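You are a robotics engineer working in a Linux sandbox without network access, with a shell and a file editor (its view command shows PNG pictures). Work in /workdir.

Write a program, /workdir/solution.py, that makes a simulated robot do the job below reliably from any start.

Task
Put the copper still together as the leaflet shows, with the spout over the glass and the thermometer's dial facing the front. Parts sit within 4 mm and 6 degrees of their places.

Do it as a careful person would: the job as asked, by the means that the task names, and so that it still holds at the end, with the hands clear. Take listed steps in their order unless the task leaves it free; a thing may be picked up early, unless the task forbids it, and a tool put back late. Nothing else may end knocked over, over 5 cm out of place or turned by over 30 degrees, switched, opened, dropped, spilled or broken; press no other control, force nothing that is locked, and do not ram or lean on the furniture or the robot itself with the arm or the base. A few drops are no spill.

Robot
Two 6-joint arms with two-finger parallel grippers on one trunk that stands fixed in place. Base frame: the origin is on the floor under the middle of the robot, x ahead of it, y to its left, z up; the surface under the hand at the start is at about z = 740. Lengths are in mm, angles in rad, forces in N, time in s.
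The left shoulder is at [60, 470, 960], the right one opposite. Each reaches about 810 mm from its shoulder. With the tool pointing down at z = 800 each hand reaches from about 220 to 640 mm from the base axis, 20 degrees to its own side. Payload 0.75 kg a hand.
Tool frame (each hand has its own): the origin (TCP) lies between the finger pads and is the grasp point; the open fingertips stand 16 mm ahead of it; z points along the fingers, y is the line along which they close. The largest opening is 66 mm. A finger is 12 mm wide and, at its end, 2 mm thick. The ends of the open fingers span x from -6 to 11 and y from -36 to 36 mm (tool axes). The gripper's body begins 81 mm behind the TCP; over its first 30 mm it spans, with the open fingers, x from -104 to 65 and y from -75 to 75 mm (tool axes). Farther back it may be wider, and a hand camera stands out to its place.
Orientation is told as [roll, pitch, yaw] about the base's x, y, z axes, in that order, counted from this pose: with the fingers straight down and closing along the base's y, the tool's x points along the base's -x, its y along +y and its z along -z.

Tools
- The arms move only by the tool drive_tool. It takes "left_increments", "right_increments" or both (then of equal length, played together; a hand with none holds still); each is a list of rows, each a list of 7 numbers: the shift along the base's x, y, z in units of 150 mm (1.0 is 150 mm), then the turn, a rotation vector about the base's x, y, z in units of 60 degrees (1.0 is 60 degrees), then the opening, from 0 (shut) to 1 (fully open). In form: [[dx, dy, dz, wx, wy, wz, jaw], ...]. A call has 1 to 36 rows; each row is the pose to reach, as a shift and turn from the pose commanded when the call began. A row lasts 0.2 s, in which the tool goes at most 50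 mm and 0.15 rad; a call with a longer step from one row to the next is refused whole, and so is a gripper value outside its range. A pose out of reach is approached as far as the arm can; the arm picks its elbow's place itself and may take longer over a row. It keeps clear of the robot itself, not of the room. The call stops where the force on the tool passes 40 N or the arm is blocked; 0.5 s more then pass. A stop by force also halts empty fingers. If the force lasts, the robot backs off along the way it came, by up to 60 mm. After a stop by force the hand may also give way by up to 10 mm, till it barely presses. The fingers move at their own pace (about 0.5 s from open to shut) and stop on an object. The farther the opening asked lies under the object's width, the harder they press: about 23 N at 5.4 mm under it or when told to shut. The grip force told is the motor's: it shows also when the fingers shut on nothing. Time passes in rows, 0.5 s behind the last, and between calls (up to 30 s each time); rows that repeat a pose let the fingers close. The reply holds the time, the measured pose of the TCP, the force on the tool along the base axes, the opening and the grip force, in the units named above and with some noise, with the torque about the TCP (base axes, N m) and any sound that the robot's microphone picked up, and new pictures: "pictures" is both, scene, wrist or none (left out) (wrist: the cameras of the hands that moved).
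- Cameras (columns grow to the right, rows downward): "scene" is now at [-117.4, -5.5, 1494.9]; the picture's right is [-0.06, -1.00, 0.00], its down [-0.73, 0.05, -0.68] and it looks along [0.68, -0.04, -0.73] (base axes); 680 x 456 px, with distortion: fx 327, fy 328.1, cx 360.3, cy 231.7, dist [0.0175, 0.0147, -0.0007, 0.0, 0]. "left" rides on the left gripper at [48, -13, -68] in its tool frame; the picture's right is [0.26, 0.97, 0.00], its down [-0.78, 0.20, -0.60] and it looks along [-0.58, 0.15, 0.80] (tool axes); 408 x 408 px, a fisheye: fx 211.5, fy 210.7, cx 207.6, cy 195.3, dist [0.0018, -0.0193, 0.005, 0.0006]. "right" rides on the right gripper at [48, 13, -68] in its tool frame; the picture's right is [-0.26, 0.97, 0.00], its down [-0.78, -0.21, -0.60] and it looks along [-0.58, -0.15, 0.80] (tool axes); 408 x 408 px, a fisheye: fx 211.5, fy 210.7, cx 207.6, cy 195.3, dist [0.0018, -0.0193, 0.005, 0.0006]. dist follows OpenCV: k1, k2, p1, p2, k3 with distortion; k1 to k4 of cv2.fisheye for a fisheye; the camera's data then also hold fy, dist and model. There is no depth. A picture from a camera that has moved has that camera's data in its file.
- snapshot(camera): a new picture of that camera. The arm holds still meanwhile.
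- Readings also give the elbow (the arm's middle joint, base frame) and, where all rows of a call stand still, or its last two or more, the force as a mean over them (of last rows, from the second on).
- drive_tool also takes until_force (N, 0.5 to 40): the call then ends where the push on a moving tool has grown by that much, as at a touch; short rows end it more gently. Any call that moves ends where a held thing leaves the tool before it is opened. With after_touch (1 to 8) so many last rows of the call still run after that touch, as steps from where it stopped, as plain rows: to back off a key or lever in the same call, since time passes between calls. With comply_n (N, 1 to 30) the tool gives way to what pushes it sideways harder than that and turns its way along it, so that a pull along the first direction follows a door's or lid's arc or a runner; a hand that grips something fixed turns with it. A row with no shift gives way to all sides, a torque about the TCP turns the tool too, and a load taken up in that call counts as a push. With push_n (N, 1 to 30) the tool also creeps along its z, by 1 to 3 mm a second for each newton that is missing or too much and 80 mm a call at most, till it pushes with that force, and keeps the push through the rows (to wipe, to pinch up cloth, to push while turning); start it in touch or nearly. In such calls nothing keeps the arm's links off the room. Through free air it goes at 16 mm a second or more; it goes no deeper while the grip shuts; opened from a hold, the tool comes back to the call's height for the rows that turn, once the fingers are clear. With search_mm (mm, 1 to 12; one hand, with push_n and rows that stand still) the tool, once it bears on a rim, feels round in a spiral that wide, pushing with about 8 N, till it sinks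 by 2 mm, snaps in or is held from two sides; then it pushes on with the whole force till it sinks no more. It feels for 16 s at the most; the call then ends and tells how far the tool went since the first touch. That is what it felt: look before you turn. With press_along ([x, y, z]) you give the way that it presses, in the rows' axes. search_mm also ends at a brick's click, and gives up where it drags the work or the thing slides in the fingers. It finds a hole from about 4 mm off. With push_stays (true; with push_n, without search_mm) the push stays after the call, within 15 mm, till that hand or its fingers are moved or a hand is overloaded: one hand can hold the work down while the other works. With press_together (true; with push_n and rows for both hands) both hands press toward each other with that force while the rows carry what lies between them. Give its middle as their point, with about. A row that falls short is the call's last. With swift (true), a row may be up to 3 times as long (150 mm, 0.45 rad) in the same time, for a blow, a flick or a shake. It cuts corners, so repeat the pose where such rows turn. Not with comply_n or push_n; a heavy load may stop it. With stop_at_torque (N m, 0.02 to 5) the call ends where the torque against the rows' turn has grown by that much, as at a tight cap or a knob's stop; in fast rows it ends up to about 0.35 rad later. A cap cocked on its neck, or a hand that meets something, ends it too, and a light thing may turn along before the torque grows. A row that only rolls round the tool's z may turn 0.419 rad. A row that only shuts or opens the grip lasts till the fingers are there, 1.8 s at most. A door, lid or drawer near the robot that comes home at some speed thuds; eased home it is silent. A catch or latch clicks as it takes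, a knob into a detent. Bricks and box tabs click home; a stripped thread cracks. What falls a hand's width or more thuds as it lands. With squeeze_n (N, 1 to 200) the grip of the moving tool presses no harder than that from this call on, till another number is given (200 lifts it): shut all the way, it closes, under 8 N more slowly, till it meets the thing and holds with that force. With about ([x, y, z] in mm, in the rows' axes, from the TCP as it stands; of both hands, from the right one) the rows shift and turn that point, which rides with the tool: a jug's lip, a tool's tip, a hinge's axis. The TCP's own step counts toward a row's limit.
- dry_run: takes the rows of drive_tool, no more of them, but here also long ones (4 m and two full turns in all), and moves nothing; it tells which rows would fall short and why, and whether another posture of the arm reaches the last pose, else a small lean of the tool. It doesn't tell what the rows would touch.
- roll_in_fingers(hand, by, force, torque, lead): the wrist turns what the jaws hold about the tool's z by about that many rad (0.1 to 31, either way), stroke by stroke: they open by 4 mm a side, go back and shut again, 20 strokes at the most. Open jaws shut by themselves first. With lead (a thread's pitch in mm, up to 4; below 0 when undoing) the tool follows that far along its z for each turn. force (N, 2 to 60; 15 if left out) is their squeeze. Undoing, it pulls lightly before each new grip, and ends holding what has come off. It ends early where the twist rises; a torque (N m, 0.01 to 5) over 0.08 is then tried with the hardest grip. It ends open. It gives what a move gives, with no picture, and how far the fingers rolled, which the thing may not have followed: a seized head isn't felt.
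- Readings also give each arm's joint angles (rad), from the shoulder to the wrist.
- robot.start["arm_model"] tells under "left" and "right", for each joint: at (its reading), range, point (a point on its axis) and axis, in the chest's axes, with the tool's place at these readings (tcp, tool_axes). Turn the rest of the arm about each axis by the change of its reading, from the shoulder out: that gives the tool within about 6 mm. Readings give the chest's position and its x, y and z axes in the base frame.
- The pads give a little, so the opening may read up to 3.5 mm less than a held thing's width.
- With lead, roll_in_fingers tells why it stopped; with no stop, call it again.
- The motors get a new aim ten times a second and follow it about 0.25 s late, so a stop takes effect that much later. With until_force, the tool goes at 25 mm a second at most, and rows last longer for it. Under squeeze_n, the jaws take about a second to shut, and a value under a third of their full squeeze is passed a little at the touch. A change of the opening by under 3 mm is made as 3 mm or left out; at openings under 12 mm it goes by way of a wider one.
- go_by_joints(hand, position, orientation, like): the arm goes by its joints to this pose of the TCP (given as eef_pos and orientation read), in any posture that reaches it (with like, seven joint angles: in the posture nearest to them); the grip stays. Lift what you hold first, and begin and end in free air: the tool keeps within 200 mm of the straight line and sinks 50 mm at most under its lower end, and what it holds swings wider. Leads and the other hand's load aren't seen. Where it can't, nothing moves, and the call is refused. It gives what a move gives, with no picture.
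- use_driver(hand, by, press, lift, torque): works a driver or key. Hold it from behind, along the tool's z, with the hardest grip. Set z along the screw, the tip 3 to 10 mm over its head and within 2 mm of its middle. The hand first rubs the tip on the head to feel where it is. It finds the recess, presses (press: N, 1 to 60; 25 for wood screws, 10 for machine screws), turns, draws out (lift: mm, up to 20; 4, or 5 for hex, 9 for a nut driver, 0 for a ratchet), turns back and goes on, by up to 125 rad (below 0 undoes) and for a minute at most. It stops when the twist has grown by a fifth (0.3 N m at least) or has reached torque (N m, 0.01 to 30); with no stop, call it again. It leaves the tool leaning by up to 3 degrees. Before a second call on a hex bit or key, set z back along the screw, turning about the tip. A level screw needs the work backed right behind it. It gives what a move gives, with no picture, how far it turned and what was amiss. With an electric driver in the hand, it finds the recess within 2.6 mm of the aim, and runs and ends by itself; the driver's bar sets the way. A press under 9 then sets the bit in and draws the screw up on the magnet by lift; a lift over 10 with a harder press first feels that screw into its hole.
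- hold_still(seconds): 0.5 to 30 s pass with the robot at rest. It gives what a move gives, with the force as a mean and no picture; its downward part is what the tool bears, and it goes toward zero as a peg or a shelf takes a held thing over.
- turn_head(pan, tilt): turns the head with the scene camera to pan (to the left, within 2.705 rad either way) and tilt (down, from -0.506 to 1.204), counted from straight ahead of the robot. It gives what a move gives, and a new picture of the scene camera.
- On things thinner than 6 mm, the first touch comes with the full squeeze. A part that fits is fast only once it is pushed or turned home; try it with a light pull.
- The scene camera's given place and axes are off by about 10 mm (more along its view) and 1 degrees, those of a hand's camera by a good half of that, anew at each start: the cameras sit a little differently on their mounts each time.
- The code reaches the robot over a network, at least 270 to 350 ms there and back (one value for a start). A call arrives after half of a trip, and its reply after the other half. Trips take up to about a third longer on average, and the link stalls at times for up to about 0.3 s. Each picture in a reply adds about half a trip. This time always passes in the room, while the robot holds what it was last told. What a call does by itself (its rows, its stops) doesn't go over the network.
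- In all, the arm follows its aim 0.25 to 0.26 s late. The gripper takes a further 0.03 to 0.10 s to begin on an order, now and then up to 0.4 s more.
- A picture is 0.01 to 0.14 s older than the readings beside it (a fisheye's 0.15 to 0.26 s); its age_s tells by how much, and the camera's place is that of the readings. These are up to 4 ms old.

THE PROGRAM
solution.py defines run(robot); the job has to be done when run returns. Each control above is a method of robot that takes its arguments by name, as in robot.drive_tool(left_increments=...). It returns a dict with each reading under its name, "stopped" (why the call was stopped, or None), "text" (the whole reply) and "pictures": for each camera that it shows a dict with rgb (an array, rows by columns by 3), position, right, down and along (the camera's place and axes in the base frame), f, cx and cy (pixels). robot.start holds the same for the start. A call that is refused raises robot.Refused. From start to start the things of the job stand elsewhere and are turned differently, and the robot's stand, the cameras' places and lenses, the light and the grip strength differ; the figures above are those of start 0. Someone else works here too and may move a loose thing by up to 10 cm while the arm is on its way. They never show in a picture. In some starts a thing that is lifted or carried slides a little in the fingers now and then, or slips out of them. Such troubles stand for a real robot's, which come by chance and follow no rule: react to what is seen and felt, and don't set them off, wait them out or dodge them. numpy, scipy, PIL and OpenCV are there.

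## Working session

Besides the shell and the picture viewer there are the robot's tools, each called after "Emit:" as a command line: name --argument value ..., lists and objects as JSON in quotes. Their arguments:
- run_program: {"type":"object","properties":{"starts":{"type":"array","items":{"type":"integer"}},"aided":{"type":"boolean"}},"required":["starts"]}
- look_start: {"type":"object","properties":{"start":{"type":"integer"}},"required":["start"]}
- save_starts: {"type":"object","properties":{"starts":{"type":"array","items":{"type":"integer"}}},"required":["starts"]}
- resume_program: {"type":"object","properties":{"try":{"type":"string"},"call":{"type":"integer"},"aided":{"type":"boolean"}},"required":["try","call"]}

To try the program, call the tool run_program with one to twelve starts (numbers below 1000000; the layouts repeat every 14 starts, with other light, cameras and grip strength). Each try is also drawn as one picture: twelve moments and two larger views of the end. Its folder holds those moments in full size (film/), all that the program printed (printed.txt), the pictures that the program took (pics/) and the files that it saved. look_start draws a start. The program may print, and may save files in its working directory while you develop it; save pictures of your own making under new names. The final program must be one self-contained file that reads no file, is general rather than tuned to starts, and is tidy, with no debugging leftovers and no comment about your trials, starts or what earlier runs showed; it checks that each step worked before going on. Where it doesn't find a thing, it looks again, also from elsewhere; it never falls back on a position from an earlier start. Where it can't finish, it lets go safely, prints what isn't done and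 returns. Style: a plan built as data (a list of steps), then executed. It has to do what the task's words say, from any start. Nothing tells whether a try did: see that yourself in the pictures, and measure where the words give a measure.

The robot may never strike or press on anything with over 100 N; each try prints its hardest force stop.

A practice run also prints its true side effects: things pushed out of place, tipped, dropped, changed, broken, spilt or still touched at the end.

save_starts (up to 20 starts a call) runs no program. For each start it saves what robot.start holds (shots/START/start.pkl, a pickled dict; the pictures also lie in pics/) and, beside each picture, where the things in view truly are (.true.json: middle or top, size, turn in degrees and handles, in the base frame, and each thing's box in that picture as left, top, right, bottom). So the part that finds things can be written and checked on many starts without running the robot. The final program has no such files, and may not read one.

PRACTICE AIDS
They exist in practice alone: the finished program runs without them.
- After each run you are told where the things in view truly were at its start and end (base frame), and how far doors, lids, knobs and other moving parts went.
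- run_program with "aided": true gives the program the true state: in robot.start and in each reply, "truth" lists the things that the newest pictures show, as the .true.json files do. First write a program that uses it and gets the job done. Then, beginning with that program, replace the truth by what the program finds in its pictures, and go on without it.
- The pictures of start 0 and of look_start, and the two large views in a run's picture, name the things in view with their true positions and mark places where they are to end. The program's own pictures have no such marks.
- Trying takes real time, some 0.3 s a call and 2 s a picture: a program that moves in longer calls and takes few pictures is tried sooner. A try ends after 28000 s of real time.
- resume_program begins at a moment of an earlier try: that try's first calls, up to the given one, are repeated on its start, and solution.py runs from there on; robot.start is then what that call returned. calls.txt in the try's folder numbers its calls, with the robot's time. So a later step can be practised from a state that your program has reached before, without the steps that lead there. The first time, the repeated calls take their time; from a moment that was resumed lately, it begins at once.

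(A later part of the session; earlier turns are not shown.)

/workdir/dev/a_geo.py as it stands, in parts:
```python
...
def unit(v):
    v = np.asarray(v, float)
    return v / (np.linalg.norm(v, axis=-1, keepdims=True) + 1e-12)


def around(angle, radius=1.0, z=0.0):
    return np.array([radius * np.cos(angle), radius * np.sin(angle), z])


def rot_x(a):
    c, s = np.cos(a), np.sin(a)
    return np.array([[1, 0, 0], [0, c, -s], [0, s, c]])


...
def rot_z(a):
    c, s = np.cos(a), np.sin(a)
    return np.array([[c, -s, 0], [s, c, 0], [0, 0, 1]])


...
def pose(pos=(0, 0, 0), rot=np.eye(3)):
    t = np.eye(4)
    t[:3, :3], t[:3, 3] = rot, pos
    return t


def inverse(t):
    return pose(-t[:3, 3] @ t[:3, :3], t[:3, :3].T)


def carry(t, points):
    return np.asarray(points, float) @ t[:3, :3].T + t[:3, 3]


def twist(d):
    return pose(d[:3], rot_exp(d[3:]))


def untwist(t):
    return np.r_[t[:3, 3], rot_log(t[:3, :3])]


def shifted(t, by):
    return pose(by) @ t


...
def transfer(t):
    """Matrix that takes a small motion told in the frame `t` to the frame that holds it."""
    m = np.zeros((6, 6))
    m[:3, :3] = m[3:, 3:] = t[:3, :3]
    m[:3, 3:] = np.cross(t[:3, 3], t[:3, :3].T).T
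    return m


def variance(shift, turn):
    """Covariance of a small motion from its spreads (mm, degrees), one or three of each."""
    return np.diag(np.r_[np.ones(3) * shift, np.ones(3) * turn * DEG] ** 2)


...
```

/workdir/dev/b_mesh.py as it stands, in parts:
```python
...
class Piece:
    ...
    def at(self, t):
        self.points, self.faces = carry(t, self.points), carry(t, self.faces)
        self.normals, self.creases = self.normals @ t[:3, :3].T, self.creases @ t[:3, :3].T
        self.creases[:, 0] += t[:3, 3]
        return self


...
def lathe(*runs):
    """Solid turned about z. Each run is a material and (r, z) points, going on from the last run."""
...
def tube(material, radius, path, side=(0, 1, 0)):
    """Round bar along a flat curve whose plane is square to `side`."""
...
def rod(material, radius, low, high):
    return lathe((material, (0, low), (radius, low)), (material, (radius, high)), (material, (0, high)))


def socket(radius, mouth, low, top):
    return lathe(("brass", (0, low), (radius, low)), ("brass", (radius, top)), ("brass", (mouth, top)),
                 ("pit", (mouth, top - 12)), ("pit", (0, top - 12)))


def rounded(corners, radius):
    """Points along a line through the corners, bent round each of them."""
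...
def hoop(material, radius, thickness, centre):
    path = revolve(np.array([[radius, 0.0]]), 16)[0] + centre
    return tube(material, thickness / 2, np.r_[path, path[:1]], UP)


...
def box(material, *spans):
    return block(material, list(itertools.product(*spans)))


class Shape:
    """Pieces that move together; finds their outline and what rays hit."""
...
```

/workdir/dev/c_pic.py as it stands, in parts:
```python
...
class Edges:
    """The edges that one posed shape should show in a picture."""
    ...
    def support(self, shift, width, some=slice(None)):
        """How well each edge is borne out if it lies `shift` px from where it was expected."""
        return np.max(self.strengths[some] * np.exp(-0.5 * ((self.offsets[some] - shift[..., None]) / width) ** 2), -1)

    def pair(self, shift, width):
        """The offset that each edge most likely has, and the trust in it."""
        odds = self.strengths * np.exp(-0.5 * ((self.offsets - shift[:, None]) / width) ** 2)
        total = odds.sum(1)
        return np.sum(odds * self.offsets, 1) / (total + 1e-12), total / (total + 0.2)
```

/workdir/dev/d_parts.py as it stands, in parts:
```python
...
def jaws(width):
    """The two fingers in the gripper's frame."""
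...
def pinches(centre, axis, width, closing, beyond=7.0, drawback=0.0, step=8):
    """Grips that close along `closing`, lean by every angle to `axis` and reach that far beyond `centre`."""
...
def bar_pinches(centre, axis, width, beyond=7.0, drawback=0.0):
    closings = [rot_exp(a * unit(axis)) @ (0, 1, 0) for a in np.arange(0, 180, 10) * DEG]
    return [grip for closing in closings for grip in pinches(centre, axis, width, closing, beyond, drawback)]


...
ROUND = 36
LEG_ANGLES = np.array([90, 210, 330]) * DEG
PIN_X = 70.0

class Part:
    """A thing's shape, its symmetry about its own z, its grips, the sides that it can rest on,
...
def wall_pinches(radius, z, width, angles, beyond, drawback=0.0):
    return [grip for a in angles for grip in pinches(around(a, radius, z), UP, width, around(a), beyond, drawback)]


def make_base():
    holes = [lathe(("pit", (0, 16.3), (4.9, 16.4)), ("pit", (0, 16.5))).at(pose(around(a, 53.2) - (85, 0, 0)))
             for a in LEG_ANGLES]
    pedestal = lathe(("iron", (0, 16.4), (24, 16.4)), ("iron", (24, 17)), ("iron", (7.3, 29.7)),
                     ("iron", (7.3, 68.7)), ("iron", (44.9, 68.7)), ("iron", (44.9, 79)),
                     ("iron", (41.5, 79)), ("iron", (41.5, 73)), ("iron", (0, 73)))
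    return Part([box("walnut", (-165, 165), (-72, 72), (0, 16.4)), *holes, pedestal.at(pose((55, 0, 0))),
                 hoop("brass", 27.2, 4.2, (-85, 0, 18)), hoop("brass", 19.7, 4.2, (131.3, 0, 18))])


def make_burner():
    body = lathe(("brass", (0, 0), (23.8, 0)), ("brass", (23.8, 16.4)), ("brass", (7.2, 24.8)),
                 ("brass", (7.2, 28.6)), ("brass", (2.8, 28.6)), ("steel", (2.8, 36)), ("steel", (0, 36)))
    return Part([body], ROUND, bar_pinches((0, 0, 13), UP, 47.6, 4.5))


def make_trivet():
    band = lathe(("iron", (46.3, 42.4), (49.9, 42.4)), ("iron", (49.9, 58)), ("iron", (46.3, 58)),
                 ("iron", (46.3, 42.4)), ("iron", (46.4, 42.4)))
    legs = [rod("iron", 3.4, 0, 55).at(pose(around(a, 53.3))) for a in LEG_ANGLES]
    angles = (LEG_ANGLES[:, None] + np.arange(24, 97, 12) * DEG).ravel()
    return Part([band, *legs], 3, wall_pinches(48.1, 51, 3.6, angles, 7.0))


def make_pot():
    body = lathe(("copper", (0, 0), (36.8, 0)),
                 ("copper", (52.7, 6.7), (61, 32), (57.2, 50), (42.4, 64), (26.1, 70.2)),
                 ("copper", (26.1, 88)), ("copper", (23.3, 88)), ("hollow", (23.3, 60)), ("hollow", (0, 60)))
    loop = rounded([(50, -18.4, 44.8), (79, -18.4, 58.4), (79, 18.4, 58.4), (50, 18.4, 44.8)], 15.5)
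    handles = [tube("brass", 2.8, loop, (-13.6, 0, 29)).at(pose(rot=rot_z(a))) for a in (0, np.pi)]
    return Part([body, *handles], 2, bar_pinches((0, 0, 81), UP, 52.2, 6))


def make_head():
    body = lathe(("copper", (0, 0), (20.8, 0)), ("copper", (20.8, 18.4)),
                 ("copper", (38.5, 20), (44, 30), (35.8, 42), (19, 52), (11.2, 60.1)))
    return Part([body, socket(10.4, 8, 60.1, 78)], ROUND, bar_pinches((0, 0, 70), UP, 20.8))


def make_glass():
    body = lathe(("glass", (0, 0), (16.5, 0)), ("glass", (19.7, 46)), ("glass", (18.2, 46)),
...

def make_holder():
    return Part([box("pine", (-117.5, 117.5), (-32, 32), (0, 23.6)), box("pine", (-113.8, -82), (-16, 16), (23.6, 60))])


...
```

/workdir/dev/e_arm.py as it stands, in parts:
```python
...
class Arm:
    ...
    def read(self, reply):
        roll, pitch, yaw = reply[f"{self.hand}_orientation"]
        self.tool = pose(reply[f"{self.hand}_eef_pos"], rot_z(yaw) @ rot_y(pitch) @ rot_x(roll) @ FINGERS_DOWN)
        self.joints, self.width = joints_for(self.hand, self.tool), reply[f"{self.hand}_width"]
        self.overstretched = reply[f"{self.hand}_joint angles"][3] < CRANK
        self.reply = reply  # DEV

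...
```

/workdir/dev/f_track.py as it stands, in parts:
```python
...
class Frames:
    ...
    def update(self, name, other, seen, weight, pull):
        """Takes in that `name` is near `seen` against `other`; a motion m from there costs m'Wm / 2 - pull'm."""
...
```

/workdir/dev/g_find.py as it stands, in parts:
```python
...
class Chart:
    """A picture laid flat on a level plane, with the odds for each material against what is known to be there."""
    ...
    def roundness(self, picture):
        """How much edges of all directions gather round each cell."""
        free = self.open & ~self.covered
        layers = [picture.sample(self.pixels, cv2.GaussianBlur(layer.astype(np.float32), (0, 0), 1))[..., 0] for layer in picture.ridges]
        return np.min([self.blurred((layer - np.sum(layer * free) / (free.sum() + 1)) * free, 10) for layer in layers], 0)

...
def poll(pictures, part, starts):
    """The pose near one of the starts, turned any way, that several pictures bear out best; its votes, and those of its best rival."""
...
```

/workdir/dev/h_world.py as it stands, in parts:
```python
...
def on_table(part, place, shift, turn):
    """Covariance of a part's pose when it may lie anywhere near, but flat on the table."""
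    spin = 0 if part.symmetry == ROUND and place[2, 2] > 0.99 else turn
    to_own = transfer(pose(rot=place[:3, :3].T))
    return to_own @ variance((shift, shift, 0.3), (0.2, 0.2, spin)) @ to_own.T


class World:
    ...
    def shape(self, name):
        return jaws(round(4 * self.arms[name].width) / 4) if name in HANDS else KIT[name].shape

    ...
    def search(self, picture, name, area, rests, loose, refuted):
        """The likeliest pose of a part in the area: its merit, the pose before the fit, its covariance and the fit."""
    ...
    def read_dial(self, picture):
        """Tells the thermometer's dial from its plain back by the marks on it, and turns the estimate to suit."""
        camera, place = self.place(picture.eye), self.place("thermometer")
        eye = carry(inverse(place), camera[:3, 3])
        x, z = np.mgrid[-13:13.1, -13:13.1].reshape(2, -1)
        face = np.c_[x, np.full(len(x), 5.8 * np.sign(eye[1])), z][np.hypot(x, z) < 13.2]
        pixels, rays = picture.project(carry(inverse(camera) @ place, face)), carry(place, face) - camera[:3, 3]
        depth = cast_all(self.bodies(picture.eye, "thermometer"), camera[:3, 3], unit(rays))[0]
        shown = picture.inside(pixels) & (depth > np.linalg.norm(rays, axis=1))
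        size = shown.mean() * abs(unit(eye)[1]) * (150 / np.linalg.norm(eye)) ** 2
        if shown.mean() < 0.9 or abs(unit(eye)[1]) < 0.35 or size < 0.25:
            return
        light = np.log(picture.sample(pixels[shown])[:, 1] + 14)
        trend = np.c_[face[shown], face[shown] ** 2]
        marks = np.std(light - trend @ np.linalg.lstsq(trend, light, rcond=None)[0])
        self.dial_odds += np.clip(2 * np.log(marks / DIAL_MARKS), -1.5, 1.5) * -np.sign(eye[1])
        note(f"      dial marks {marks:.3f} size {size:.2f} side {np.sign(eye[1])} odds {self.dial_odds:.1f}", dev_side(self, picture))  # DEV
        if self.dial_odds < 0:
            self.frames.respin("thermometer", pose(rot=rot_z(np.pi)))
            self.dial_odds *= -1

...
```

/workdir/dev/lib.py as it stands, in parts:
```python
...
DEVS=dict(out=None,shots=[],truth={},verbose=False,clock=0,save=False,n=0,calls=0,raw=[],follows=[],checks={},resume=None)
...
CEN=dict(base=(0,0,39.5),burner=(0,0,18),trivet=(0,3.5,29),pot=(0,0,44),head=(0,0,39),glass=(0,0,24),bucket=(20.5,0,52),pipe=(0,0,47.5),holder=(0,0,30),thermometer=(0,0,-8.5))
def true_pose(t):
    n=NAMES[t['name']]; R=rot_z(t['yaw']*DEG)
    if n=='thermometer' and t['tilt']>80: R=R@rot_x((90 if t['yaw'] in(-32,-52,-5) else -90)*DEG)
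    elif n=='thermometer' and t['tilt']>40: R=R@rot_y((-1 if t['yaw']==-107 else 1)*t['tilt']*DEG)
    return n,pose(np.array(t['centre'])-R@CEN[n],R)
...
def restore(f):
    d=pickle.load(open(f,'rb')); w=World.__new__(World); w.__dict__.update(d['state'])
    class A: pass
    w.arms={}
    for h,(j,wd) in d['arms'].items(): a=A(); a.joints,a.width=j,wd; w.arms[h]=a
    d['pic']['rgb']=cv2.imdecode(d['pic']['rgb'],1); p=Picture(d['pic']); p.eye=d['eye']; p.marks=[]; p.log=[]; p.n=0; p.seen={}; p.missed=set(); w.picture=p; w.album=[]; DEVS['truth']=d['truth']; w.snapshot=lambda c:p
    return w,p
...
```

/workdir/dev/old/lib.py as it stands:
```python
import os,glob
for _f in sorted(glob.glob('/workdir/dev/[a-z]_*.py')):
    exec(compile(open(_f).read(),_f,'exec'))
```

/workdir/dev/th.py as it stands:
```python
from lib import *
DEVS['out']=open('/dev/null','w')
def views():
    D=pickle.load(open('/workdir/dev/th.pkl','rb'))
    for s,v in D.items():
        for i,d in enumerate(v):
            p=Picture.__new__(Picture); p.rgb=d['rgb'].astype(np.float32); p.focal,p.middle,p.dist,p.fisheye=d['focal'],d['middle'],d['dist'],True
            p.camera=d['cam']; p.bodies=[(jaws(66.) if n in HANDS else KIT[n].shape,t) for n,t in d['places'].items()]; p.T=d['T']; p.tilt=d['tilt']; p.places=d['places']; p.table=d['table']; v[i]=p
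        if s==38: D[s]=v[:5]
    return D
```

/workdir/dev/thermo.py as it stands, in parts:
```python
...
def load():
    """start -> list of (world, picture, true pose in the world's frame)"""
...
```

View /workdir/pics/s.png

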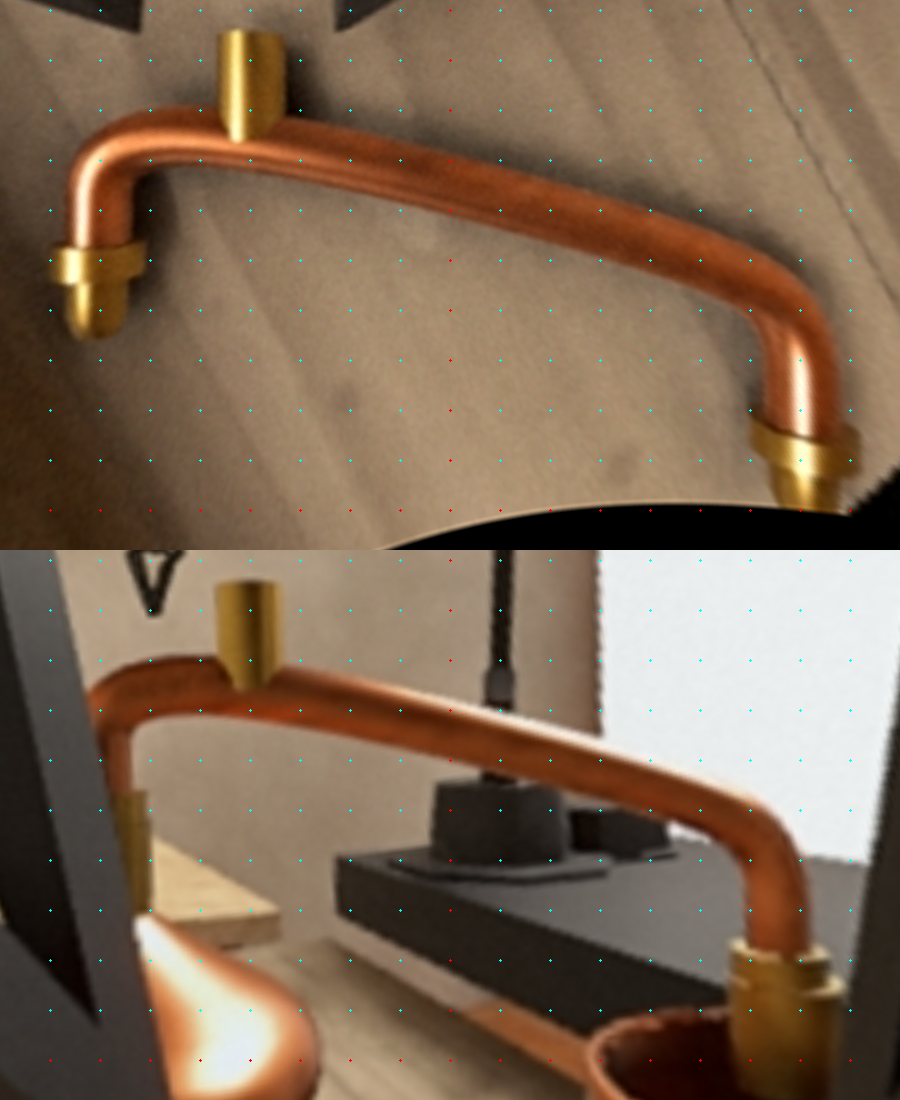

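```bash
cd /workdir/dev; cat > cal2.py <<'EOF'
from lib import *
import sys,json
DEVS['out']=open('/dev/null','w')
def pin(material,r,low):  # profile of a round end
    return (material,*[(r*np.sin(a),low+r*(1-np.cos(a))) for a in np.arange(4)*30*DEG])
PAR=dict(
 pipe=dict(r=5.9,x1=-69.5,c2=0,z3=75.3,z4=74,z5=68,z6=60.5,z7=52,c8=0,x9=68,x10=70,pin=5,low=0,cr=8.8,c0=12,c1=17.7,X=70,dz=36,wr=6.6,wm=3.2,wt=95,wx=-40),
 thermometer=dict(r=16.8,h=5.8,sr=2.5,low=-34),
 head=dict(r0=20.8,z0=18.4,r1=38.5,r2=44,r3=35.8,r4=19,r5=11.2,z5=60.1,sr=10.4,sm=8,top=78),
 pot=dict(r0=36.8,r1=52.7,r2=61,r3=57.2,z4=64,z5=70.2,nr=26.1,top=88,ni=23.3,hy=18.4,hz0=44.8,hx=79,hz=58.4,hr=2.8,hb=15.5),
 bucket=dict(r0=39.1,r1=39.3,top=82.3,ri=37.3,hr=38.8,ht=3.5,sr=10.6,sm=7,sl=82.2,st=104,tr=3.3,z0=15,x1=71,z1=15.5,x2=78,z2=3.1),
 burner=dict(r=23.8,z1=16.4,r2=7.2,z2=24.8,z3=28.6,wr=2.8,top=36),
 trivet=dict(ri=46.3,ro=49.9,z0=42.4,top=58,lr=3.4,lt=55,R=53.3),
 base=dict(X=165,Y=72,Z=16.4,bx=-85,br=27.2,gx=131.3,gr=19.7,ht=4.2,hz=18,px=55,pr=44.9,pi=41.5,pt=79,pz=68.7,pf=73,hole=4.9,R=53.2,fr=24,sr=7.3,fz=29.7),
 holder=dict(X=117.5,Y=32,Z=23.6,a=-113.8,b=-82,y=16,top=60))
class N:
    def __init__(s,d): s.__dict__.update(d)
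def build(name,d):
    p=N(d)
    if name=='pipe':
        path=[(-p.X,p.dz+17.7),(p.x1,64),(-64-p.c2,72+p.c2),(-53,p.z3),(-40,p.z4),(-10,p.z5),(20,p.z6),(48,p.z7),(61+p.c8,45.5+p.c8),(p.x9,36),(p.x10,26),(p.X,17.7)]
        ends=[lathe(pin('brass',p.pin,z+p.low),('brass',(p.pin,z+p.c0)),('brass',(p.cr,z+p.c0)),('brass',(p.cr,z+p.c1)),('brass',(0,z+p.c1))).at(pose((x,0,0))) for x,z in((p.X,0),(-p.X,p.dz))]
        return Shape(tube('copper',p.r,[(x,0,z) for x,z in path]),*ends,socket(p.wr,p.wm,72,p.wt).at(pose((p.wx,0,0))))
    if name=='thermometer':
        return Shape(lathe(('steel',(0,-p.h),(p.r,-p.h)),('chrome',(p.r,p.h)),('steel',(0,p.h))).at(pose(rot=rot_x(90*DEG))),lathe(pin('chrome',p.sr,p.low),('chrome',(p.sr,-16)),('chrome',(0,-16))))
    if name=='head':
        return Shape(lathe(('copper',(0,0),(p.r0,0)),('copper',(p.r0,p.z0)),('copper',(p.r1,20),(p.r2,30),(p.r3,42),(p.r4,52),(p.r5,p.z5))),socket(p.sr,p.sm,p.z5,p.top))
    if name=='pot':
        loop=rounded([(50,-p.hy,p.hz0),(p.hx,-p.hy,p.hz),(p.hx,p.hy,p.hz),(50,p.hy,p.hz0)],p.hb)
        return Shape(lathe(('copper',(0,0),(p.r0,0)),('copper',(p.r1,6.7),(p.r2,32),(p.r3,50),(42.4,p.z4),(p.nr,p.z5)),('copper',(p.nr,p.top)),('copper',(p.ni,p.top)),('hollow',(p.ni,60)),('hollow',(0,60))),
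            *[tube('brass',p.hr,loop,(p.hz0-p.hz,0,p.hx-50)).at(pose(rot=rot_z(a))) for a in(0,np.pi)])
    if name=='bucket':
        return Shape(lathe(('copper',(0,0),(p.r0,0)),('copper',(p.r1,p.top)),('copper',(p.ri,p.top)),('hollow',(p.ri,50)),('hollow',(0,50))),hoop('copper',p.hr,p.ht,(0,0,p.top)),socket(p.sr,p.sm,p.sl,p.st),
            tube('copper',p.tr,rounded([(36,0,p.z0),(p.x1,0,p.z1),(p.x2,0,p.z2)],5)))
    if name=='burner':
        return Shape(lathe(('brass',(0,0),(p.r,0)),('brass',(p.r,p.z1)),('brass',(p.r2,p.z2)),('brass',(p.r2,p.z3)),('brass',(p.wr,p.z3)),('steel',(p.wr,p.top)),('steel',(0,p.top))))
    if name=='trivet':
        return Shape(lathe(('iron',(p.ri,p.z0),(p.ro,p.z0)),('iron',(p.ro,p.top)),('iron',(p.ri,p.top)),('iron',(p.ri,p.z0)),('iron',(p.ri+.1,p.z0))),*[rod('iron',p.lr,0,p.lt).at(pose(around(a,p.R))) for a in LEG_ANGLES])
    if name=='base':
        holes=[lathe(('pit',(0,p.Z-.1),(p.hole,p.Z)),('pit',(0,p.Z+.1))).at(pose(around(a,p.R)+(p.bx,0,0))) for a in LEG_ANGLES]
        ped=lathe(('iron',(0,p.Z),(p.fr,p.Z)),('iron',(p.fr,p.Z+.6)),('iron',(p.sr,p.fz)),('iron',(p.sr,p.pz)),('iron',(p.pr,p.pz)),('iron',(p.pr,p.pt)),('iron',(p.pi,p.pt)),('iron',(p.pi,p.pf)),('iron',(0,p.pf)))
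        return Shape(box('walnut',(-p.X,p.X),(-p.Y,p.Y),(0,p.Z)),*holes,ped.at(pose((p.px,0,0))),hoop('brass',p.br,p.ht,(p.bx,0,p.hz)),hoop('brass',p.gr,p.ht,(p.gx,0,p.hz)))
    if name=='holder':
        return Shape(box('pine',(-p.X,p.X),(-p.Y,p.Y),(0,p.Z)),box('pine',(p.a,p.b),(-p.y,p.y),(p.Z,p.top)))
def shape_jac(e,S0,S1,T):
    a,b,t=e.trace
    if S0.points.shape!=S1.points.shape or S0.creases.shape!=S1.creases.shape: return np.zeros(len(e))
    d=S1.points-S0.points; d=np.r_[d[a]*(1-t)+d[b]*t,S1.creases[:,0]-S0.creases[:,0]][e.keep]; d[np.abs(d).max(1)>.01]=0
    return np.sum((d@T[:3,:3].T)*e.pull,1)/1e-4
def calibrate(name,fixed,most=110,rounds=5):
    V=[v for v in pickle.load(open('views.pkl','rb')) if v['seen'].get(name,0)>.45 and name in v['truth']]
    dist=lambda v:np.linalg.norm(carry(v['places'][name],KIT[name].shape.centre)-v['cam'][:3,3])
    keys={}
    for v in sorted(V,key=dist):
        e=carry(inverse(v['places'][name]),v['cam'][:3,3]); keys.setdefault((v['f'][:25],*np.round(e/25)),v)
    V=list(keys.values())[:most]; P=dict(PAR[name]); P0=dict(P); K=[k for k in P if k not in fixed]
    for v in V:
        v['p']=restore(v['f'])[1]; T=v['places'][name]; t=v['truth'][name]; held=v['parent'][name] in HANDS; cov=variance(1.,1.5)
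        if not held and t['tilt'] in(0,90):
            k=np.argmax(np.abs(T[2,:3])); R=Rotation.align_vectors([UP*np.sign(T[2,k])],[T[:3,k]])[0].as_matrix(); c=carry(T,CEN[name])
            if k==2 or name=='thermometer':
                T=pose(rot=R@T[:3,:3]); T=shifted(T,(c[0],c[1],t['centre'][2])-carry(T,CEN[name])); own=transfer(pose(rot=T[:3,:3].T)); cov=own@variance((.8,.8,.7),(.35,.35,.8))@own.T
        v['T0']=T; v['T']=T.copy(); v['W']=np.linalg.inv(cov)
        v['others']=[(jaws(round(v['widths'][n])) if n in HANDS else KIT[n].shape,t) for n,t in v['places'].items() if n!=name]
    print(name,len(V),'views',round(dist(V[0])),round(dist(V[-1])))
    for it in range(rounds):
        S=build(name,P); dS=[build(name,{**P,k:P[k]+1e-4}) for k in K]; E=[]
        for v in V:
            e=Edges(v['p'],v['cam'],S,v['T'],[*v['others'],(S,v['T'])],400)
            if len(e)<20: continue
            e.search(v['p'],5); T=v['T']
            E.append((v,e,np.c_[np.c_[e.pull@T[:3,:3],np.cross(e.points-T[:3,3],e.pull)@T[:3,:3]],.15*np.clip(e.contrast[:,0],-1,1)],np.array([shape_jac(e,S,s,T) for s in dS]).T))
        x=np.zeros(len(K)); xs=[np.zeros(7) for _ in E]; sup0=np.mean([e.support(np.zeros(len(e)),1.).mean() for _,e,_,_ in E])
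        for w in ((2.5,1.8,1.3,1.) if it<2 else (1.3,1.,.8,.8)):
            H=np.eye(len(K))/1.5**2; g=H@np.array([P0[k]-P[k] for k in K]); keep=[]
            for (v,e,A,B),y in zip(E,xs):
                o,t=e.pair(A@y+B@x,w); t=t/(2+4*w*w); W=np.eye(7); W[:6,:6]=v['W']
                Haa=A.T@(A*t[:,None])+W; Hab=A.T@(B*t[:,None]); ga=A.T@(t*o)+W@np.r_[untwist(inverse(v['T'])@v['T0']),0]; I=np.linalg.inv(Haa)
                H+=B.T@(B*t[:,None])-Hab.T@I@Hab; g+=B.T@(t*o)-Hab.T@I@ga; keep.append((I,ga,Hab))
            x=np.linalg.solve(H,g); xs=[I@(ga-Hab@x) for I,ga,Hab in keep]
        for (v,e,A,B),y in zip(E,xs): v['T']=v['T']@twist(y[:6])
        for k,s in zip(K,x): P[k]+=s
        print(f'  {sup0:.3f}',end='')
    sd=np.sqrt(np.diag(np.linalg.inv(H)))
    print('\n ',' '.join(f'{k}={P[k]:.2f}({P[k]-P0[k]:+.1f}±{s:.1f})' for k,s in zip(K,sd)))
    print('  mean pose shift',np.mean([untwist(inverse(v['T0'])@v['T']) for v in V],0)/(1,1,1,DEG,DEG,DEG))
    json.dump(P,open(f'cal_{name}.json','w'))
if __name__=='__main__':
    for n in sys.argv[1:]: calibrate(n,dict(pipe=['wx']).get(n,[]))
EOF
(python cal2.py pipe thermometer head pot > /tmp/c1.txt 2>&1 &  python cal2.py bucket burner trivet base holder > /tmp/c2.txt 2>&1; wait); cat /tmp/c1.txt /tmp/c2.txt
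```

```text
pipe 110 views 78 199
  0.679  0.784  0.785  0.791  0.791
  r=5.96(+0.1±0.0) x1=-70.13(-0.6±0.1) c2=1.04(+1.0±0.1) z3=75.58(+0.3±0.1) z4=74.63(+0.6±0.1) z5=68.29(+0.3±0.1) z6=60.39(-0.1±0.1) z7=51.71(-0.3±0.1) c8=0.12(+0.1±0.1) x9=68.89(+0.9±0.1) x10=70.19(+0.2±0.1) pin=5.46(+0.5±0.1) low=-1.14(-1.1±0.3) cr=8.91(+0.1±0.0) c0=12.55(+0.6±0.2) c1=18.11(+0.4±0.2) X=70.18(+0.2±0.1) dz=36.27(+0.3±0.2) wr=6.66(+0.1±0.0) wm=2.83(-0.4±0.1) wt=95.46(+0.5±0.1)
  mean pose shift [ 0. -0. -0. -0. -0.  0.]
thermometer 98 views 68 288
  0.600  0.641  0.640  0.652  0.656
  r=16.57(-0.2±0.0) h=5.59(-0.2±0.0) sr=2.12(-0.4±0.1) low=-34.07(-0.1±0.1)
  mean pose shift [ 0.   0.1 -0.1 -0.  -0.1  0. ]
head 110 views 77 226
  0.612  0.700  0.702  0.709  0.709
  r0=21.14(+0.3±0.3) z0=18.94(+0.5±1.1) r1=38.38(-0.1±0.3) r2=44.09(+0.1±0.1) r3=37.19(+1.4±0.2) r4=19.99(+1.0±0.4) r5=11.69(+0.5±0.4) z5=60.34(+0.2±0.2) sr=10.50(+0.1±0.0) sm=6.46(-1.5±0.0) top=77.89(-0.1±0.2)
  mean pose shift [-0.1 -0.   0.   0.   0.   0. ]
pot 110 views 113 225
  0.674  0.716  0.717  0.722  0.723
  r0=36.53(-0.3±1.5) r1=53.32(+0.6±0.2) r2=60.84(-0.2±0.1) r3=57.16(-0.0±0.1) z4=64.94(+0.9±0.2) z5=70.52(+0.3±0.7) nr=26.52(+0.4±0.1) top=87.55(-0.4±0.1) ni=23.21(-0.1±0.0) hy=18.23(-0.2±0.0) hz0=45.15(+0.3±0.3) hx=78.84(-0.2±0.1) hz=58.35(-0.1±0.2) hr=2.74(-0.1±0.0) hb=14.71(-0.8±0.2)
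  mean pose shift [0. 0. 0. 0. 0. 0.]
bucket 110 views 113 255
  0.673  0.700  0.712  0.718  0.718
  r0=39.29(+0.2±0.1) r1=40.57(+1.3±0.1) top=82.27(-0.0±0.1) ri=36.72(-0.6±0.1) hr=38.81(+0.0±0.0) ht=3.67(+0.2±0.0) sr=10.66(+0.1±0.0) sm=6.34(-0.7±0.1) sl=82.20(-0.0±0.2) st=103.47(-0.5±0.1) tr=3.43(+0.1±0.1) z0=16.10(+1.1±0.4) x1=72.31(+1.3±0.5) z1=14.67(-0.8±0.3) x2=77.91(-0.1±0.7) z2=3.05(-0.0±1.4)
  mean pose shift [-0.   0.   0.1 -0.  -0.   0. ]
burner 53 views 82 288
  0.694  0.777  0.781  0.784  0.785
  r=23.95(+0.1±0.1) z1=16.70(+0.3±0.2) r2=5.40(-1.8±0.2) z2=25.10(+0.3±1.2) z3=29.88(+1.3±0.3) wr=3.22(+0.4±0.0) top=33.86(-2.1±0.3)
  mean pose shift [-0.  -0.   0.1  0.   0.   0. ]
trivet 110 views 112 696
  0.730  0.760  0.759  0.762  0.761
  ri=46.27(-0.0±0.1) ro=50.09(+0.2±0.1) z0=41.83(-0.6±0.1) top=57.46(-0.5±0.1) lr=3.57(+0.2±0.0) lt=54.39(-0.6±0.2) R=53.42(+0.1±0.1)
  mean pose shift [-0.  -0.1  0.2 -0.   0.   0. ]
base 110 views 74 239
  0.761  0.806  0.806  0.808  0.807
  X=165.17(+0.2±0.1) Y=72.10(+0.1±0.1) Z=16.32(-0.1±0.1) bx=-85.09(-0.1±0.1) br=27.19(-0.0±0.0) gx=131.28(-0.0±0.1) gr=19.80(+0.1±0.1) ht=3.18(-1.0±0.1) hz=19.01(+1.0±0.1) px=55.19(+0.2±0.1) pr=44.79(-0.1±0.1) pi=41.28(-0.2±0.3) pt=79.41(+0.4±0.1) pz=68.70(-0.0±0.1) pf=73.17(+0.2±1.2) hole=5.03(+0.1±0.0) R=53.18(-0.0±0.1) fr=23.88(-0.1±0.1) sr=7.67(+0.4±0.3) fz=32.54(+2.8±0.6)
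  mean pose shift [ 0.   0.   0.1 -0.  -0.   0. ]
holder 110 views 80 243
  0.746  0.765  0.765  0.767  0.767
  X=117.66(+0.2±0.1) Y=31.92(-0.1±0.0) Z=23.48(-0.1±0.1) a=-113.91(-0.1±0.2) b=-81.91(+0.1±0.2) y=15.91(-0.1±0.1) top=59.41(-0.6±0.2)
  mean pose shift [-0.1 -0.1  0.   0.   0.  -0. ]
```

```bash
cd /workdir/dev; cat > t36.py <<'EOF'
from lib import *
V=pickle.load(open('views.pkl','rb')); last=None
for v in V:
    t=v['truth']
    if 'thermometer' in t and 'pipe' in t and 1005<t['thermometer']['centre'][2]<1016:
        B=inverse(true_pose(t['base'])[1]); s=f"{v['f'][14:25]} {v['parent']['thermometer']} th {carry(B,t['thermometer']['centre'])} yaw {t['thermometer']['yaw']-t['base']['yaw']} tilt {t['thermometer']['tilt']} size {t['thermometer']['size']} | pipe {carry(B,t['pipe']['centre'])} {t['pipe']['yaw']-t['base']['yaw']} {t['pipe']['tilt']}"
        if s!=last: print(v['f'][-7:-4],s)
        last=s
EOF
python t36.py | cut -c1-170 | head -30; cd ../runs;  awk '/^STEP c277/,/^STEP c338/' 017_start45/out.txt | grep -E "over|down|closed|jump|swing|  to|check" | cut -c1-140
```

```text
107 015_start29 right th [-55.    0.  271.5] yaw -1.0 tilt 1 size [34.0, 12.0, 51.0] | pipe [-15.2  -1.  212.5] -1.0 0
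108 015_start29 base th [-54.6  -0.9 271.5] yaw -1.0 tilt 0 size [34.0, 12.0, 51.0] | pipe [-15.2  -1.  211.5] -1.0 0
119 017_start45 right th [-56.   -0.2 274.5] yaw -91.0 tilt 2 size [34.0, 12.0, 51.0] | pipe [-15.5  -1.1 212.5] 1.0 1
120 017_start45 right th [-55.4   1.  271.5] yaw -90.0 tilt 2 size [34.0, 12.0, 51.0] | pipe [-14.9   0.2 212.5] 1.0 3
121 017_start45 base th [-55.    0.1 271.5] yaw -92.0 tilt 6 size [34.0, 12.0, 51.0] | pipe [-15.5  -1.1 211.5] 0.0 0
135 017_start45 left th [-55.6  -1.2 271.5] yaw -3.0 tilt 3 size [34.0, 12.0, 51.0] | pipe [-15.5  -1.1 212.5] 1.0 1
136 017_start45 base th [-55.9  -3.4 271.5] yaw -3.0 tilt 6 size [34.0, 12.0, 51.0] | pipe [-15.5  -1.1 211.5] 1.0 0
144 017_start45 base th [-62.3  -3.5 272.5] yaw -4.0 tilt 7 size [34.0, 12.0, 51.0] | pipe [-19.6  -1.5 215.5] 0.0 2
192 017_start49 right th [-56.9   1.6 271.5] yaw -1.0 tilt 3 size [34.0, 12.0, 51.0] | pipe [-15.8   0.4 212.5] 0.0 2
193 017_start49 base th [-58.2   1.  271.5] yaw -2.0 tilt 6 size [34.0, 12.0, 51.0] | pipe [-16.1  -0.5 211.5] -1.0 0
200 017_start49 base th [-61.9   2.3 273.5] yaw -2.0 tilt 9 size [34.0, 12.0, 51.0] | pipe [-18.4  -0.8 216.5] -1.0 3
201 017_start49 base th [-58.4   3.2 271.5] yaw -2.0 tilt 6 size [34.0, 12.0, 51.0] | pipe [-16.7   0.8 212.5] -1.0 1
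202 017_start49 base th [-57.   -1.6 271.5] yaw -2.0 tilt 5 size [34.0, 12.0, 51.0] | pipe [-16.1  -0.5 211.5] -1.0 0
212 017_start49 None th [-57.   -1.6 271.5] yaw -2.0 tilt 5 size [34.0, 12.0, 51.0] | pipe [-16.1  -0.5 211.5] -1.0 0
223 017_start49 right th [-54.    3.7 271.5] yaw -1.0 tilt 3 size [34.0, 12.0, 51.0] | pipe [-13.6   0.7 212.5] -1.0 2
224 017_start49 base th [-57.2   0.6 271.5] yaw -1.0 tilt 3 size [34.0, 12.0, 51.0] | pipe [-16.1  -0.5 211.5] -1.0 0
265 017_start49 right th [-53.5  -0.8 271.5] yaw -5.0 tilt 2 size [34.0, 12.0, 51.0] | pipe [-14.3  -1.2 212.5] -1.0 0
  check thermometer 608.4 mm 93.3 deg; in base [-294.5  491.6   16.9] true [-292.2  491.1   17.5] yaw -74 tilt 62
    closed: width 10.9 of 11.6, grip off [ 0.9 -0.   0.4  0.5 -0.2  0.2]
  to base [-55.   0. 280.] -90
    over [-1.3  1.8 23.9 -0.1 -0.5 -0.6] true [-54.1   0.4 305. ] yaw -91 tilt 1
    over [-1.3  1.2 16.3 -0.5 -0.3 -0.1] true [-54.1   0.4 297. ] yaw -91 tilt 1
    down 7 [ 0.7 -0.7  2.9  0.4  0.3 -0.3] [2.6, 1.8, 3.2] true [-56.   -0.2 283. ] yaw -91 tilt 2
    down -3.0 [-0.2 -0.  -0.4  0.1 -0.2 -0.2] [11.7, 10.1, 0.2] true [-55.4   1.  280. ] yaw -90 tilt 2
      jump thermometer 0.60 1.2 -> 0.68 [ 3.3 -1.6 -0.3  0.9  0.  -3.9]
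  check thermometer 3.4 mm 94.0 deg; in base [-57.9  -0.9 280. ] true [-55.    0.1 280. ] yaw -92 tilt 6
      jump thermometer 0.75 1.6 -> 0.85 [-2.7  1.5  0.4 -2.7 -0.   2.2]
    closed: width 33.0 of 34.0, grip off [ 0.2  0.  -1.9  0.   0.1 -0.2]
  to base [-55.   0. 280.] 0
    over [ 0.3 -0.7 19.2  0.2 -0.4  0.4] true [-54.4  -1.8 300. ] yaw -2 tilt 4
    down 7 [-1.1  1.6 12.3 -0.3  0.4 -0.1] [1.1, -3.0, 8.2] true [-55.    0.1 293. ] yaw -3 tilt 4
    over [-0.2 -0.4 20.6 -0.1 -0.2  0. ] true [-54.4  -1.8 302. ] yaw -3 tilt 4
    down 7 [-1.3  1.1 12.5 -0.3  0.3 -0.1] [0.8, -1.9, 7.1] true [-56.   -0.2 293. ] yaw -3 tilt 3
    over [ 0.6  0.8 19.1 -0.1 -0.1  0.2] true [-53.8  -0.5 300. ] yaw -3 tilt 3
    down 7 [-0.9 -1.5  6.  -0.1  0.1 -0.2] [-0.2, -1.0, 2.4] true [-55.3  -2.1 287. ] yaw -3 tilt 3
    down -3.0 [-1.  -0.8 -1.1 -0.2  0.5 -0. ] [0.5, -1.0, 4.7] true [-55.6  -1.2 280. ] yaw -3 tilt 3
STEP c338 t876 check the whole still unsure: []
```

```bash
cd /workdir/dev; python - <<'EOF'
def sub(f,a,b,n=1):
    s=open(f).read(); assert s.count(a)>=1,(f,a); open(f,'w').write(s.replace(a,b) if n==0 else s.replace(a,b,n))
def between(f,a,b,new):
    s=open(f).read(); i=s.index(a); j=s.index(b,i); open(f,'w').write(s[:i]+new+s[j:])
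sub('b_mesh.py','''def socket(radius''','''def round_end(material, radius, low):
    """The first run of a lathe whose lower end is half a ball."""
    return (material, *((radius * np.sin(a), low + radius * (1 - np.cos(a))) for a in np.arange(4) * 30 * DEG))


def socket(radius''')
f='d_parts.py'
between(f,'def make_base():','def make_holder():','''def make_base():
    holes = [lathe(("pit", (0, 16.2), (5, 16.3)), ("pit", (0, 16.4))).at(pose(around(a, 53.2) - (85, 0, 0)))
             for a in LEG_ANGLES]
    pedestal = lathe(("iron", (0, 16.3), (23.9, 16.3)), ("iron", (23.9, 17)), ("iron", (7.7, 32.5)),
                     ("iron", (7.7, 68.7)), ("iron", (44.8, 68.7)), ("iron", (44.8, 79.3)),
                     ("iron", (41.3, 79.3)), ("iron", (41.3, 73)), ("iron", (0, 73)))
    return Part([box("walnut", (-165.1, 165.1), (-72.1, 72.1), (0, 16.3)), *holes, pedestal.at(pose((55.1, 0, 0))),
                 hoop("brass", 27.2, 3.2, (-85, 0, 19)), hoop("brass", 19.8, 3.2, (131.3, 0, 19))])


def make_burner():
    body = lathe(("brass", (0, 0), (23.95, 0)), ("brass", (23.95, 16.7)), ("brass", (5.4, 25.1)),
                 ("brass", (5.4, 29.9)), ("brass", (3.2, 29.9)), ("steel", (3.2, 34)), ("steel", (0, 34)))
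    return Part([body], ROUND, bar_pinches((0, 0, 13), UP, 47.9, 4.5) + bar_pinches((0, 0, 17), UP, 47.9, 5.5, 1.5))


def make_trivet():
    band = lathe(("iron", (46.3, 42), (50.1, 42)), ("iron", (50.1, 57.6)), ("iron", (46.3, 57.6)),
                 ("iron", (46.3, 42)), ("iron", (46.4, 42)))
    legs = [rod("iron", 3.55, 0, 54.5).at(pose(around(a, 53.4))) for a in LEG_ANGLES]
    angles = (LEG_ANGLES[:, None] + np.arange(24, 97, 12) * DEG).ravel()
    return Part([band, *legs], 3, wall_pinches(48.2, 51, 3.8, angles, 7.0))


def make_pot():
    body = lathe(("copper", (0, 0), (36.5, 0)),
                 ("copper", (53.3, 6.7), (60.85, 32), (57.15, 50), (42.4, 64.9), (26.5, 70.5)),
                 ("copper", (26.5, 87.6)), ("copper", (23.2, 87.6)), ("hollow", (23.2, 60)), ("hollow", (0, 60)))
    loop = rounded([(50, -18.2, 45.15), (78.85, -18.2, 58.35), (78.85, 18.2, 58.35), (50, 18.2, 45.15)], 14.7)
    handles = [tube("brass", 2.75, loop, (-13.2, 0, 28.85)).at(pose(rot=rot_z(a))) for a in (0, np.pi)]
    return Part([body, *handles], 2, bar_pinches((0, 0, 81), UP, 52.6, 6))


def make_head():
    body = lathe(("copper", (0, 0), (21.1, 0)), ("copper", (21.1, 18.9)),
                 ("copper", (38.4, 20), (44.1, 30), (37.2, 42), (20, 52), (11.7, 60.3)))
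    return Part([body, socket(10.5, 6.45, 60.3, 77.9)], ROUND, bar_pinches((0, 0, 70), UP, 21))


def make_glass():
    body = lathe(("glass", (0, 0), (16.5, 0)), ("glass", (19.7, 46)), ("glass", (18.2, 46)),
                 ("glass", (15, 5)), ("glass", (0, 5)))
    grips = bar_pinches((0, 0, 39), UP, 39) + wall_pinches(17.2, 48, 7.0, np.arange(0, 360, 10) * DEG, 6.3, 2.0)
    return Part([body, hoop("cobalt", 18.8, 2.8, (0, 0, 47.1))], ROUND, grips)


def make_bucket():
    body = lathe(("copper", (0, 0), (39.3, 0)), ("copper", (40.5, 82.3)), ("copper", (36.7, 82.3)),
                 ("hollow", (36.7, 50)), ("hollow", (0, 50)))
    spout = tube("copper", 3.4, rounded([(36, 0, 16.1), (72.3, 0, 14.7), (77.9, 0, 3.1)], 5))
    return Part([body, hoop("copper", 38.8, 3.7, (0, 0, 82.3)), socket(10.65, 6.35, 82.2, 103.6), spout],
                1, bar_pinches((0, 0, 95), UP, 21.2))


def make_pipe():
    neck = [(-70.2, 54), (-70.1, 64), (-65, 73), (-53, 75.6), (-40, 74.6), (-10, 68.3), (20, 60.4), (48, 51.7),
            (61.1, 45.6), (68.9, 36), (70.2, 26), (70.2, 17.7)]
    ends = [lathe(round_end("brass", 5.45, z - 0.8), ("brass", (5.45, z + 12.4)), ("brass", (8.9, z + 12.4)),
                  ("brass", (8.9, z + 18.1)), ("brass", (0, z + 18.1))).at(pose((x, 0, 0)))
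            for x, z in ((PIN_X, 0), (-PIN_X, 36.2))]
    grips = bar_pinches((-3, 0, 66.5), unit((1, 0, -0.255)), 11.9, 9) + bar_pinches((-40, 0, 89), UP, 13.3, 3.5, 1.0)
    return Part([tube("copper", 5.95, [(x, 0, z) for x, z in neck]), *ends, socket(6.65, 2.85, 72, 95.4).at(pose((-40, 0, 0)))],
                1, grips, [(0, 1, 0), (0, -1, 0)], [(PIN_X, 0, 14), (-PIN_X, 0, 50)])


def make_thermometer():
    case = lathe(("steel", (0, -5.6), (16.6, -5.6)), ("chrome", (16.6, 5.6)), ("steel", (0, 5.6)))
    stem = lathe(round_end("chrome", 2.1, -34), ("chrome", (2.1, -16)), ("chrome", (0, -16)))
    grips = pinches((0, 0, 0), UP, 11.4, (0, 1, 0), 5) + pinches((0, 0, 0), UP, 11.4, (0, 1, 0), -5, 1.0, 4)
    for a, beyond in itertools.product(np.arange(-45, 46, 15) * DEG, (2.0, 0.3)):
        grips += pinches((0, 0, 0), (0, 1, 0), 33.4, (np.cos(a), 0, np.sin(a)), beyond, 0.9 + a * a - 0.3 * beyond)
    return Part([case.at(pose(rot=rot_x(90 * DEG))), stem], 2, grips,
                [(0, 1, 0), (0, -1, 0), (0.89, 0, -0.46), (-0.89, 0, -0.46)], [(0, 0, z) for z in (-33, -29, -25)], 14)


''')
sub(f,'PIN_X = 70.0','PIN_X = 70.15')
sub(f,'box("pine", (-117.5, 117.5), (-32, 32), (0, 23.6)), box("pine", (-113.8, -82), (-16, 16), (23.6, 60))','box("pine", (-117.6, 117.6), (-32, 32), (0, 23.5)), box("pine", (-113.9, -81.9), (-16, 16), (23.5, 59.5))')
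sub('h_world.py','5.8 * np.sign(eye[1])','5.6 * np.sign(eye[1])')
EOF
ls t2*.py; grep -l "first_grip" *.py; cd ../runs; awk '/^STEP c157/,/^STEP c189/' 017_start50/out.txt | tail -17 | cut -c1-170; grep -B6 -m1 "no hand can get" 017_start42/out.txt | cut -c1-170
```

```text
t2.py
t20.py
t21.py
t22.py
t23.py
t24.py
t25.py
t26.py
t27.py
t28.py
t29.py
i_plan.py
k_run.py
    down 6 [ 0.4 -1.2  8.3 -0.2  0.1 -0.1] [4.1, -9.9, 0.5] true [-86.   -2.  138.5] yaw -56 tilt 1
      swing head 0.38 [ 41.  -16.6  25.5 -21.1 -51.    3.2]
   #71 c178 l HEAD! 0.29/1.5 base 0.84/0.4 pot 0.50/1.2 buck 0.80/0.4~ hold 0.89/0.4 head [ 22.3 -12.   -2.4] yaw -0.0 tilt 0.4/0
HITCH the head doesn't show in the fingers
STEP c178 t474 put the pot in its place unsure: ['head']
      swing head 0.37 [ 40.3 -16.2  24.3 -20.4 -49.7   3. ]
   #72 c179 l HEAD! 0.29/1.6 base 0.85/0.3 pot 0.51/0.9 buck 0.79/0.2 hold 0.90/0.2 head [ 22.3 -11.9  -2.5] yaw -0.0 tilt 0.4/0
   #73 c185 l left 0.86/0.4 base 0.85/0.4 pot 0.47/2.4~ TRIV! 0.18/0.2 hold 0.93/0.2 buck 0.72/0.3 pipe 0.94/0.2 base [ 22.2 -12.6   0.1] yaw -0.1 tilt 0.2/0
    confirm base: seen True moved 0.1 0.0 settled True [ 22.2 -12.6   0.1] yaw -0.1 tilt 0.2/0
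      jump pot 0.44 2.0 -> 0.53 [ 1.3  2.4  1.6  2.7 -1.1 -0.1]
   #74 c187 l left 0.72/0.3 base 0.78/0.5 pot 0.53/0.9 hold 0.79/0.2 buck 0.78/0.2~ pipe 0.62/0.2 pot [ 22.3 -11.6  -1. ] yaw -0.4 tilt 1.4/0
    confirm pot: seen True moved 3.1 2.9 settled True [ 22.3 -11.6  -1. ] yaw -0.4 tilt 1.4/0
   #75 c189 l left 0.67/0.3 base 0.93/0.1 pot 0.67/1.0 TRIV! 0.25/0.3 hold 0.79/0.6 buck 0.71/0.3 head [ 24.7 -14.1   0. ] yaw 0.0 tilt 0.0/0
    confirm head: seen True moved 423.5 177.4 settled False [  47.4  -53.4 -498.8] yaw 174.5 tilt 177.4/0
HITCH no hand can get a view
  check pot 1.5 mm 1.2 deg; in base [-85.6  -1.7  57.6] true [-86.   -2.   58.5] yaw 0 tilt 0
STEP c189 t503 put the head in its place unsure: ['head']
    confirm thermometer: seen False moved 0.1 0.1 settled False [-34.5 120.4  -7.2] yaw 12.1 tilt 90.0/62
   #31 c81 r righ 0.87/0.2 hold 0.76/0.6 pipe 0.75/0.3
      poll 1 views 15/15 [-16.5 109.5  12.5] yaw -40.0 tilt 0.0/62
   #32 c83 r righ 0.87/0.1 hold 0.58/0.4 pipe 0.65/1.0 THER! 0.13/1.0 triv 0.63/0.5 thermometer [-17.1 109.5  12.5] yaw -39.3 tilt 0.0/62
      poll 2 views 16/11 [-19.6 240.6  12.5] yaw -16.0 tilt 0.0/62
    confirm thermometer: seen True moved 131.8 20.0 settled False [-20.7 241.3  12.5] yaw -19.3 tilt 0.0/62
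HITCH no hand can get a view
```

```bash
cd /workdir/dev; cat > t34.py <<'EOF'
from th import *
import sys
D=views(); part=KIT['thermometer']
for s,v in list(D.items())[int(sys.argv[1])::2]:
    line=[]
    for p in v: p.others=p.bodies
    for a,n in ((0,1),(0,2),(0,3),(0,4),(3,7)):
        P=v[a:n]; T=P[-1].T; area=T[:2,3]+np.array([[-130],[130]])
        charts=[Chart(p,p.camera,p.others,p.table,area,TABLE_Z+12,3) for p in P]
        spots=charts[0].spots(sum(c.roundness(p) for c,p in zip(charts,P)),17,9,[])
        out=[]
        for sp in ([T[:2,3]],[q for q in spots if np.linalg.norm(q-T[:2,3])>40][:6]):
            best,c,b=poll(P,part,[shifted(part.rests[k],(*q,0)) for q in sp for k in (0,1,3)])
            fit=Fit(P[-1],P[-1].camera,part.shape,P[-1].others,best,on_table(part,best,2,8),best)
            out.append(f'{c:3.0f}'+(f'/{b:<3.0f}' if len(sp)==1 else '')+f'({fit.support*100:.0f})')
        line.append(' '.join(out))
    print(s,f'{v[0].tilt:2d}',' |'.join(line))
EOF
python t34.py 0 > /tmp/a.txt & python t34.py 1; wait; cat /tmp/a.txt
```

```text
30  0  20/17 (57)   5(27) | 43/29 (55)  -9(27) | 57/5  (55) -24/0  (21) | 70/0  (64)  21(25) | 75/13 (58)  -9(21)
32 90  39/28 (74)   6(47) | 81/61 (68)  -6/0  (39) |107/80 (69)   4(30) |137/102(65)   2(37) |109/82 (62)   5(27)
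35 90  28/22 (80)   9(53) | 47/32 (80)  13(44) | 74/47 (73)  26(76) | 93/68 (66)  32(62) |114/88 (52)  -1/0  (0)
37 90  23/17 (78)  15(58) | 41/25 (63)  21(59) | 63/38 (75)  29(77) | 83/50 (63)  43(57) |124/83 (68)  25/17 (55)
28 62   6/5  (36)  13(53) | 17/13 (48)  23(41) | 44/26 (71)  28/16 (35) | 60/34 (62)  27/19 (45) |101/45 (67)  22(46)
31 62   9/6  (70)   7(43) | 27/24 (62)  16(71) | 35/33 (65)  13(0) | 61/40 (65)  10/1  (0) |110/57 (70)   7/2  (37)Traceback (most recent call last):
  File "/workdir/dev/t34.py", line 13, in <module>
    best,c,b=poll(P,part,[shifted(part.rests[k],(*q,0)) for q in sp for k in (0,1,3)])
             ~~~~^^^^^^^^^^^^^^^^^^^^^^^^^^^^^^^^^^^^^^^^^^^^^^^^^^^^^^^^^^^^^^^^^^^^^
  File "/workdir/dev/g_find.py", line 157, in poll
    counts, places = tally([swivelled(place, turn) for place in starts for turn in turns(place)])
                     ~~~~~^^^^^^^^^^^^^^^^^^^^^^^^^^^^^^^^^^^^^^^^^^^^^^^^^^^^^^^^^^^^^^^^^^^^^^^
  File "/workdir/dev/g_find.py", line 154, in tally
    return counts.max(1), np.array([shifted(place, POLL_SHIFTS[k]) for place, k in zip(places, counts.argmax(1))])
           ~~~~~~~~~~^^^
    return umr_maximum(a, axis, None, out, keepdims, initial, where)
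numpy.exceptions.AxisError: axis 1 is out of bounds for array of dimension 1
Traceback (most recent call last):
  File "/workdir/dev/t34.py", line 13, in <module>
    best,c,b=poll(P,part,[shifted(part.rests[k],(*q,0)) for q in sp for k in (0,1,3)])
             ~~~~^^^^^^^^^^^^^^^^^^^^^^^^^^^^^^^^^^^^^^^^^^^^^^^^^^^^^^^^^^^^^^^^^^^^^
  File "/workdir/dev/g_find.py", line 157, in poll
    counts, places = tally([swivelled(place, turn) for place in starts for turn in turns(place)])
                     ~~~~~^^^^^^^^^^^^^^^^^^^^^^^^^^^^^^^^^^^^^^^^^^^^^^^^^^^^^^^^^^^^^^^^^^^^^^^
  File "/workdir/dev/g_find.py", line 154, in tally
    return counts.max(1), np.array([shifted(place, POLL_SHIFTS[k]) for place, k in zip(places, counts.argmax(1))])
           ~~~~~~~~~~^^^
numpy.exceptions.AxisError: axis 1 is out of bounds for array of dimension 1
```

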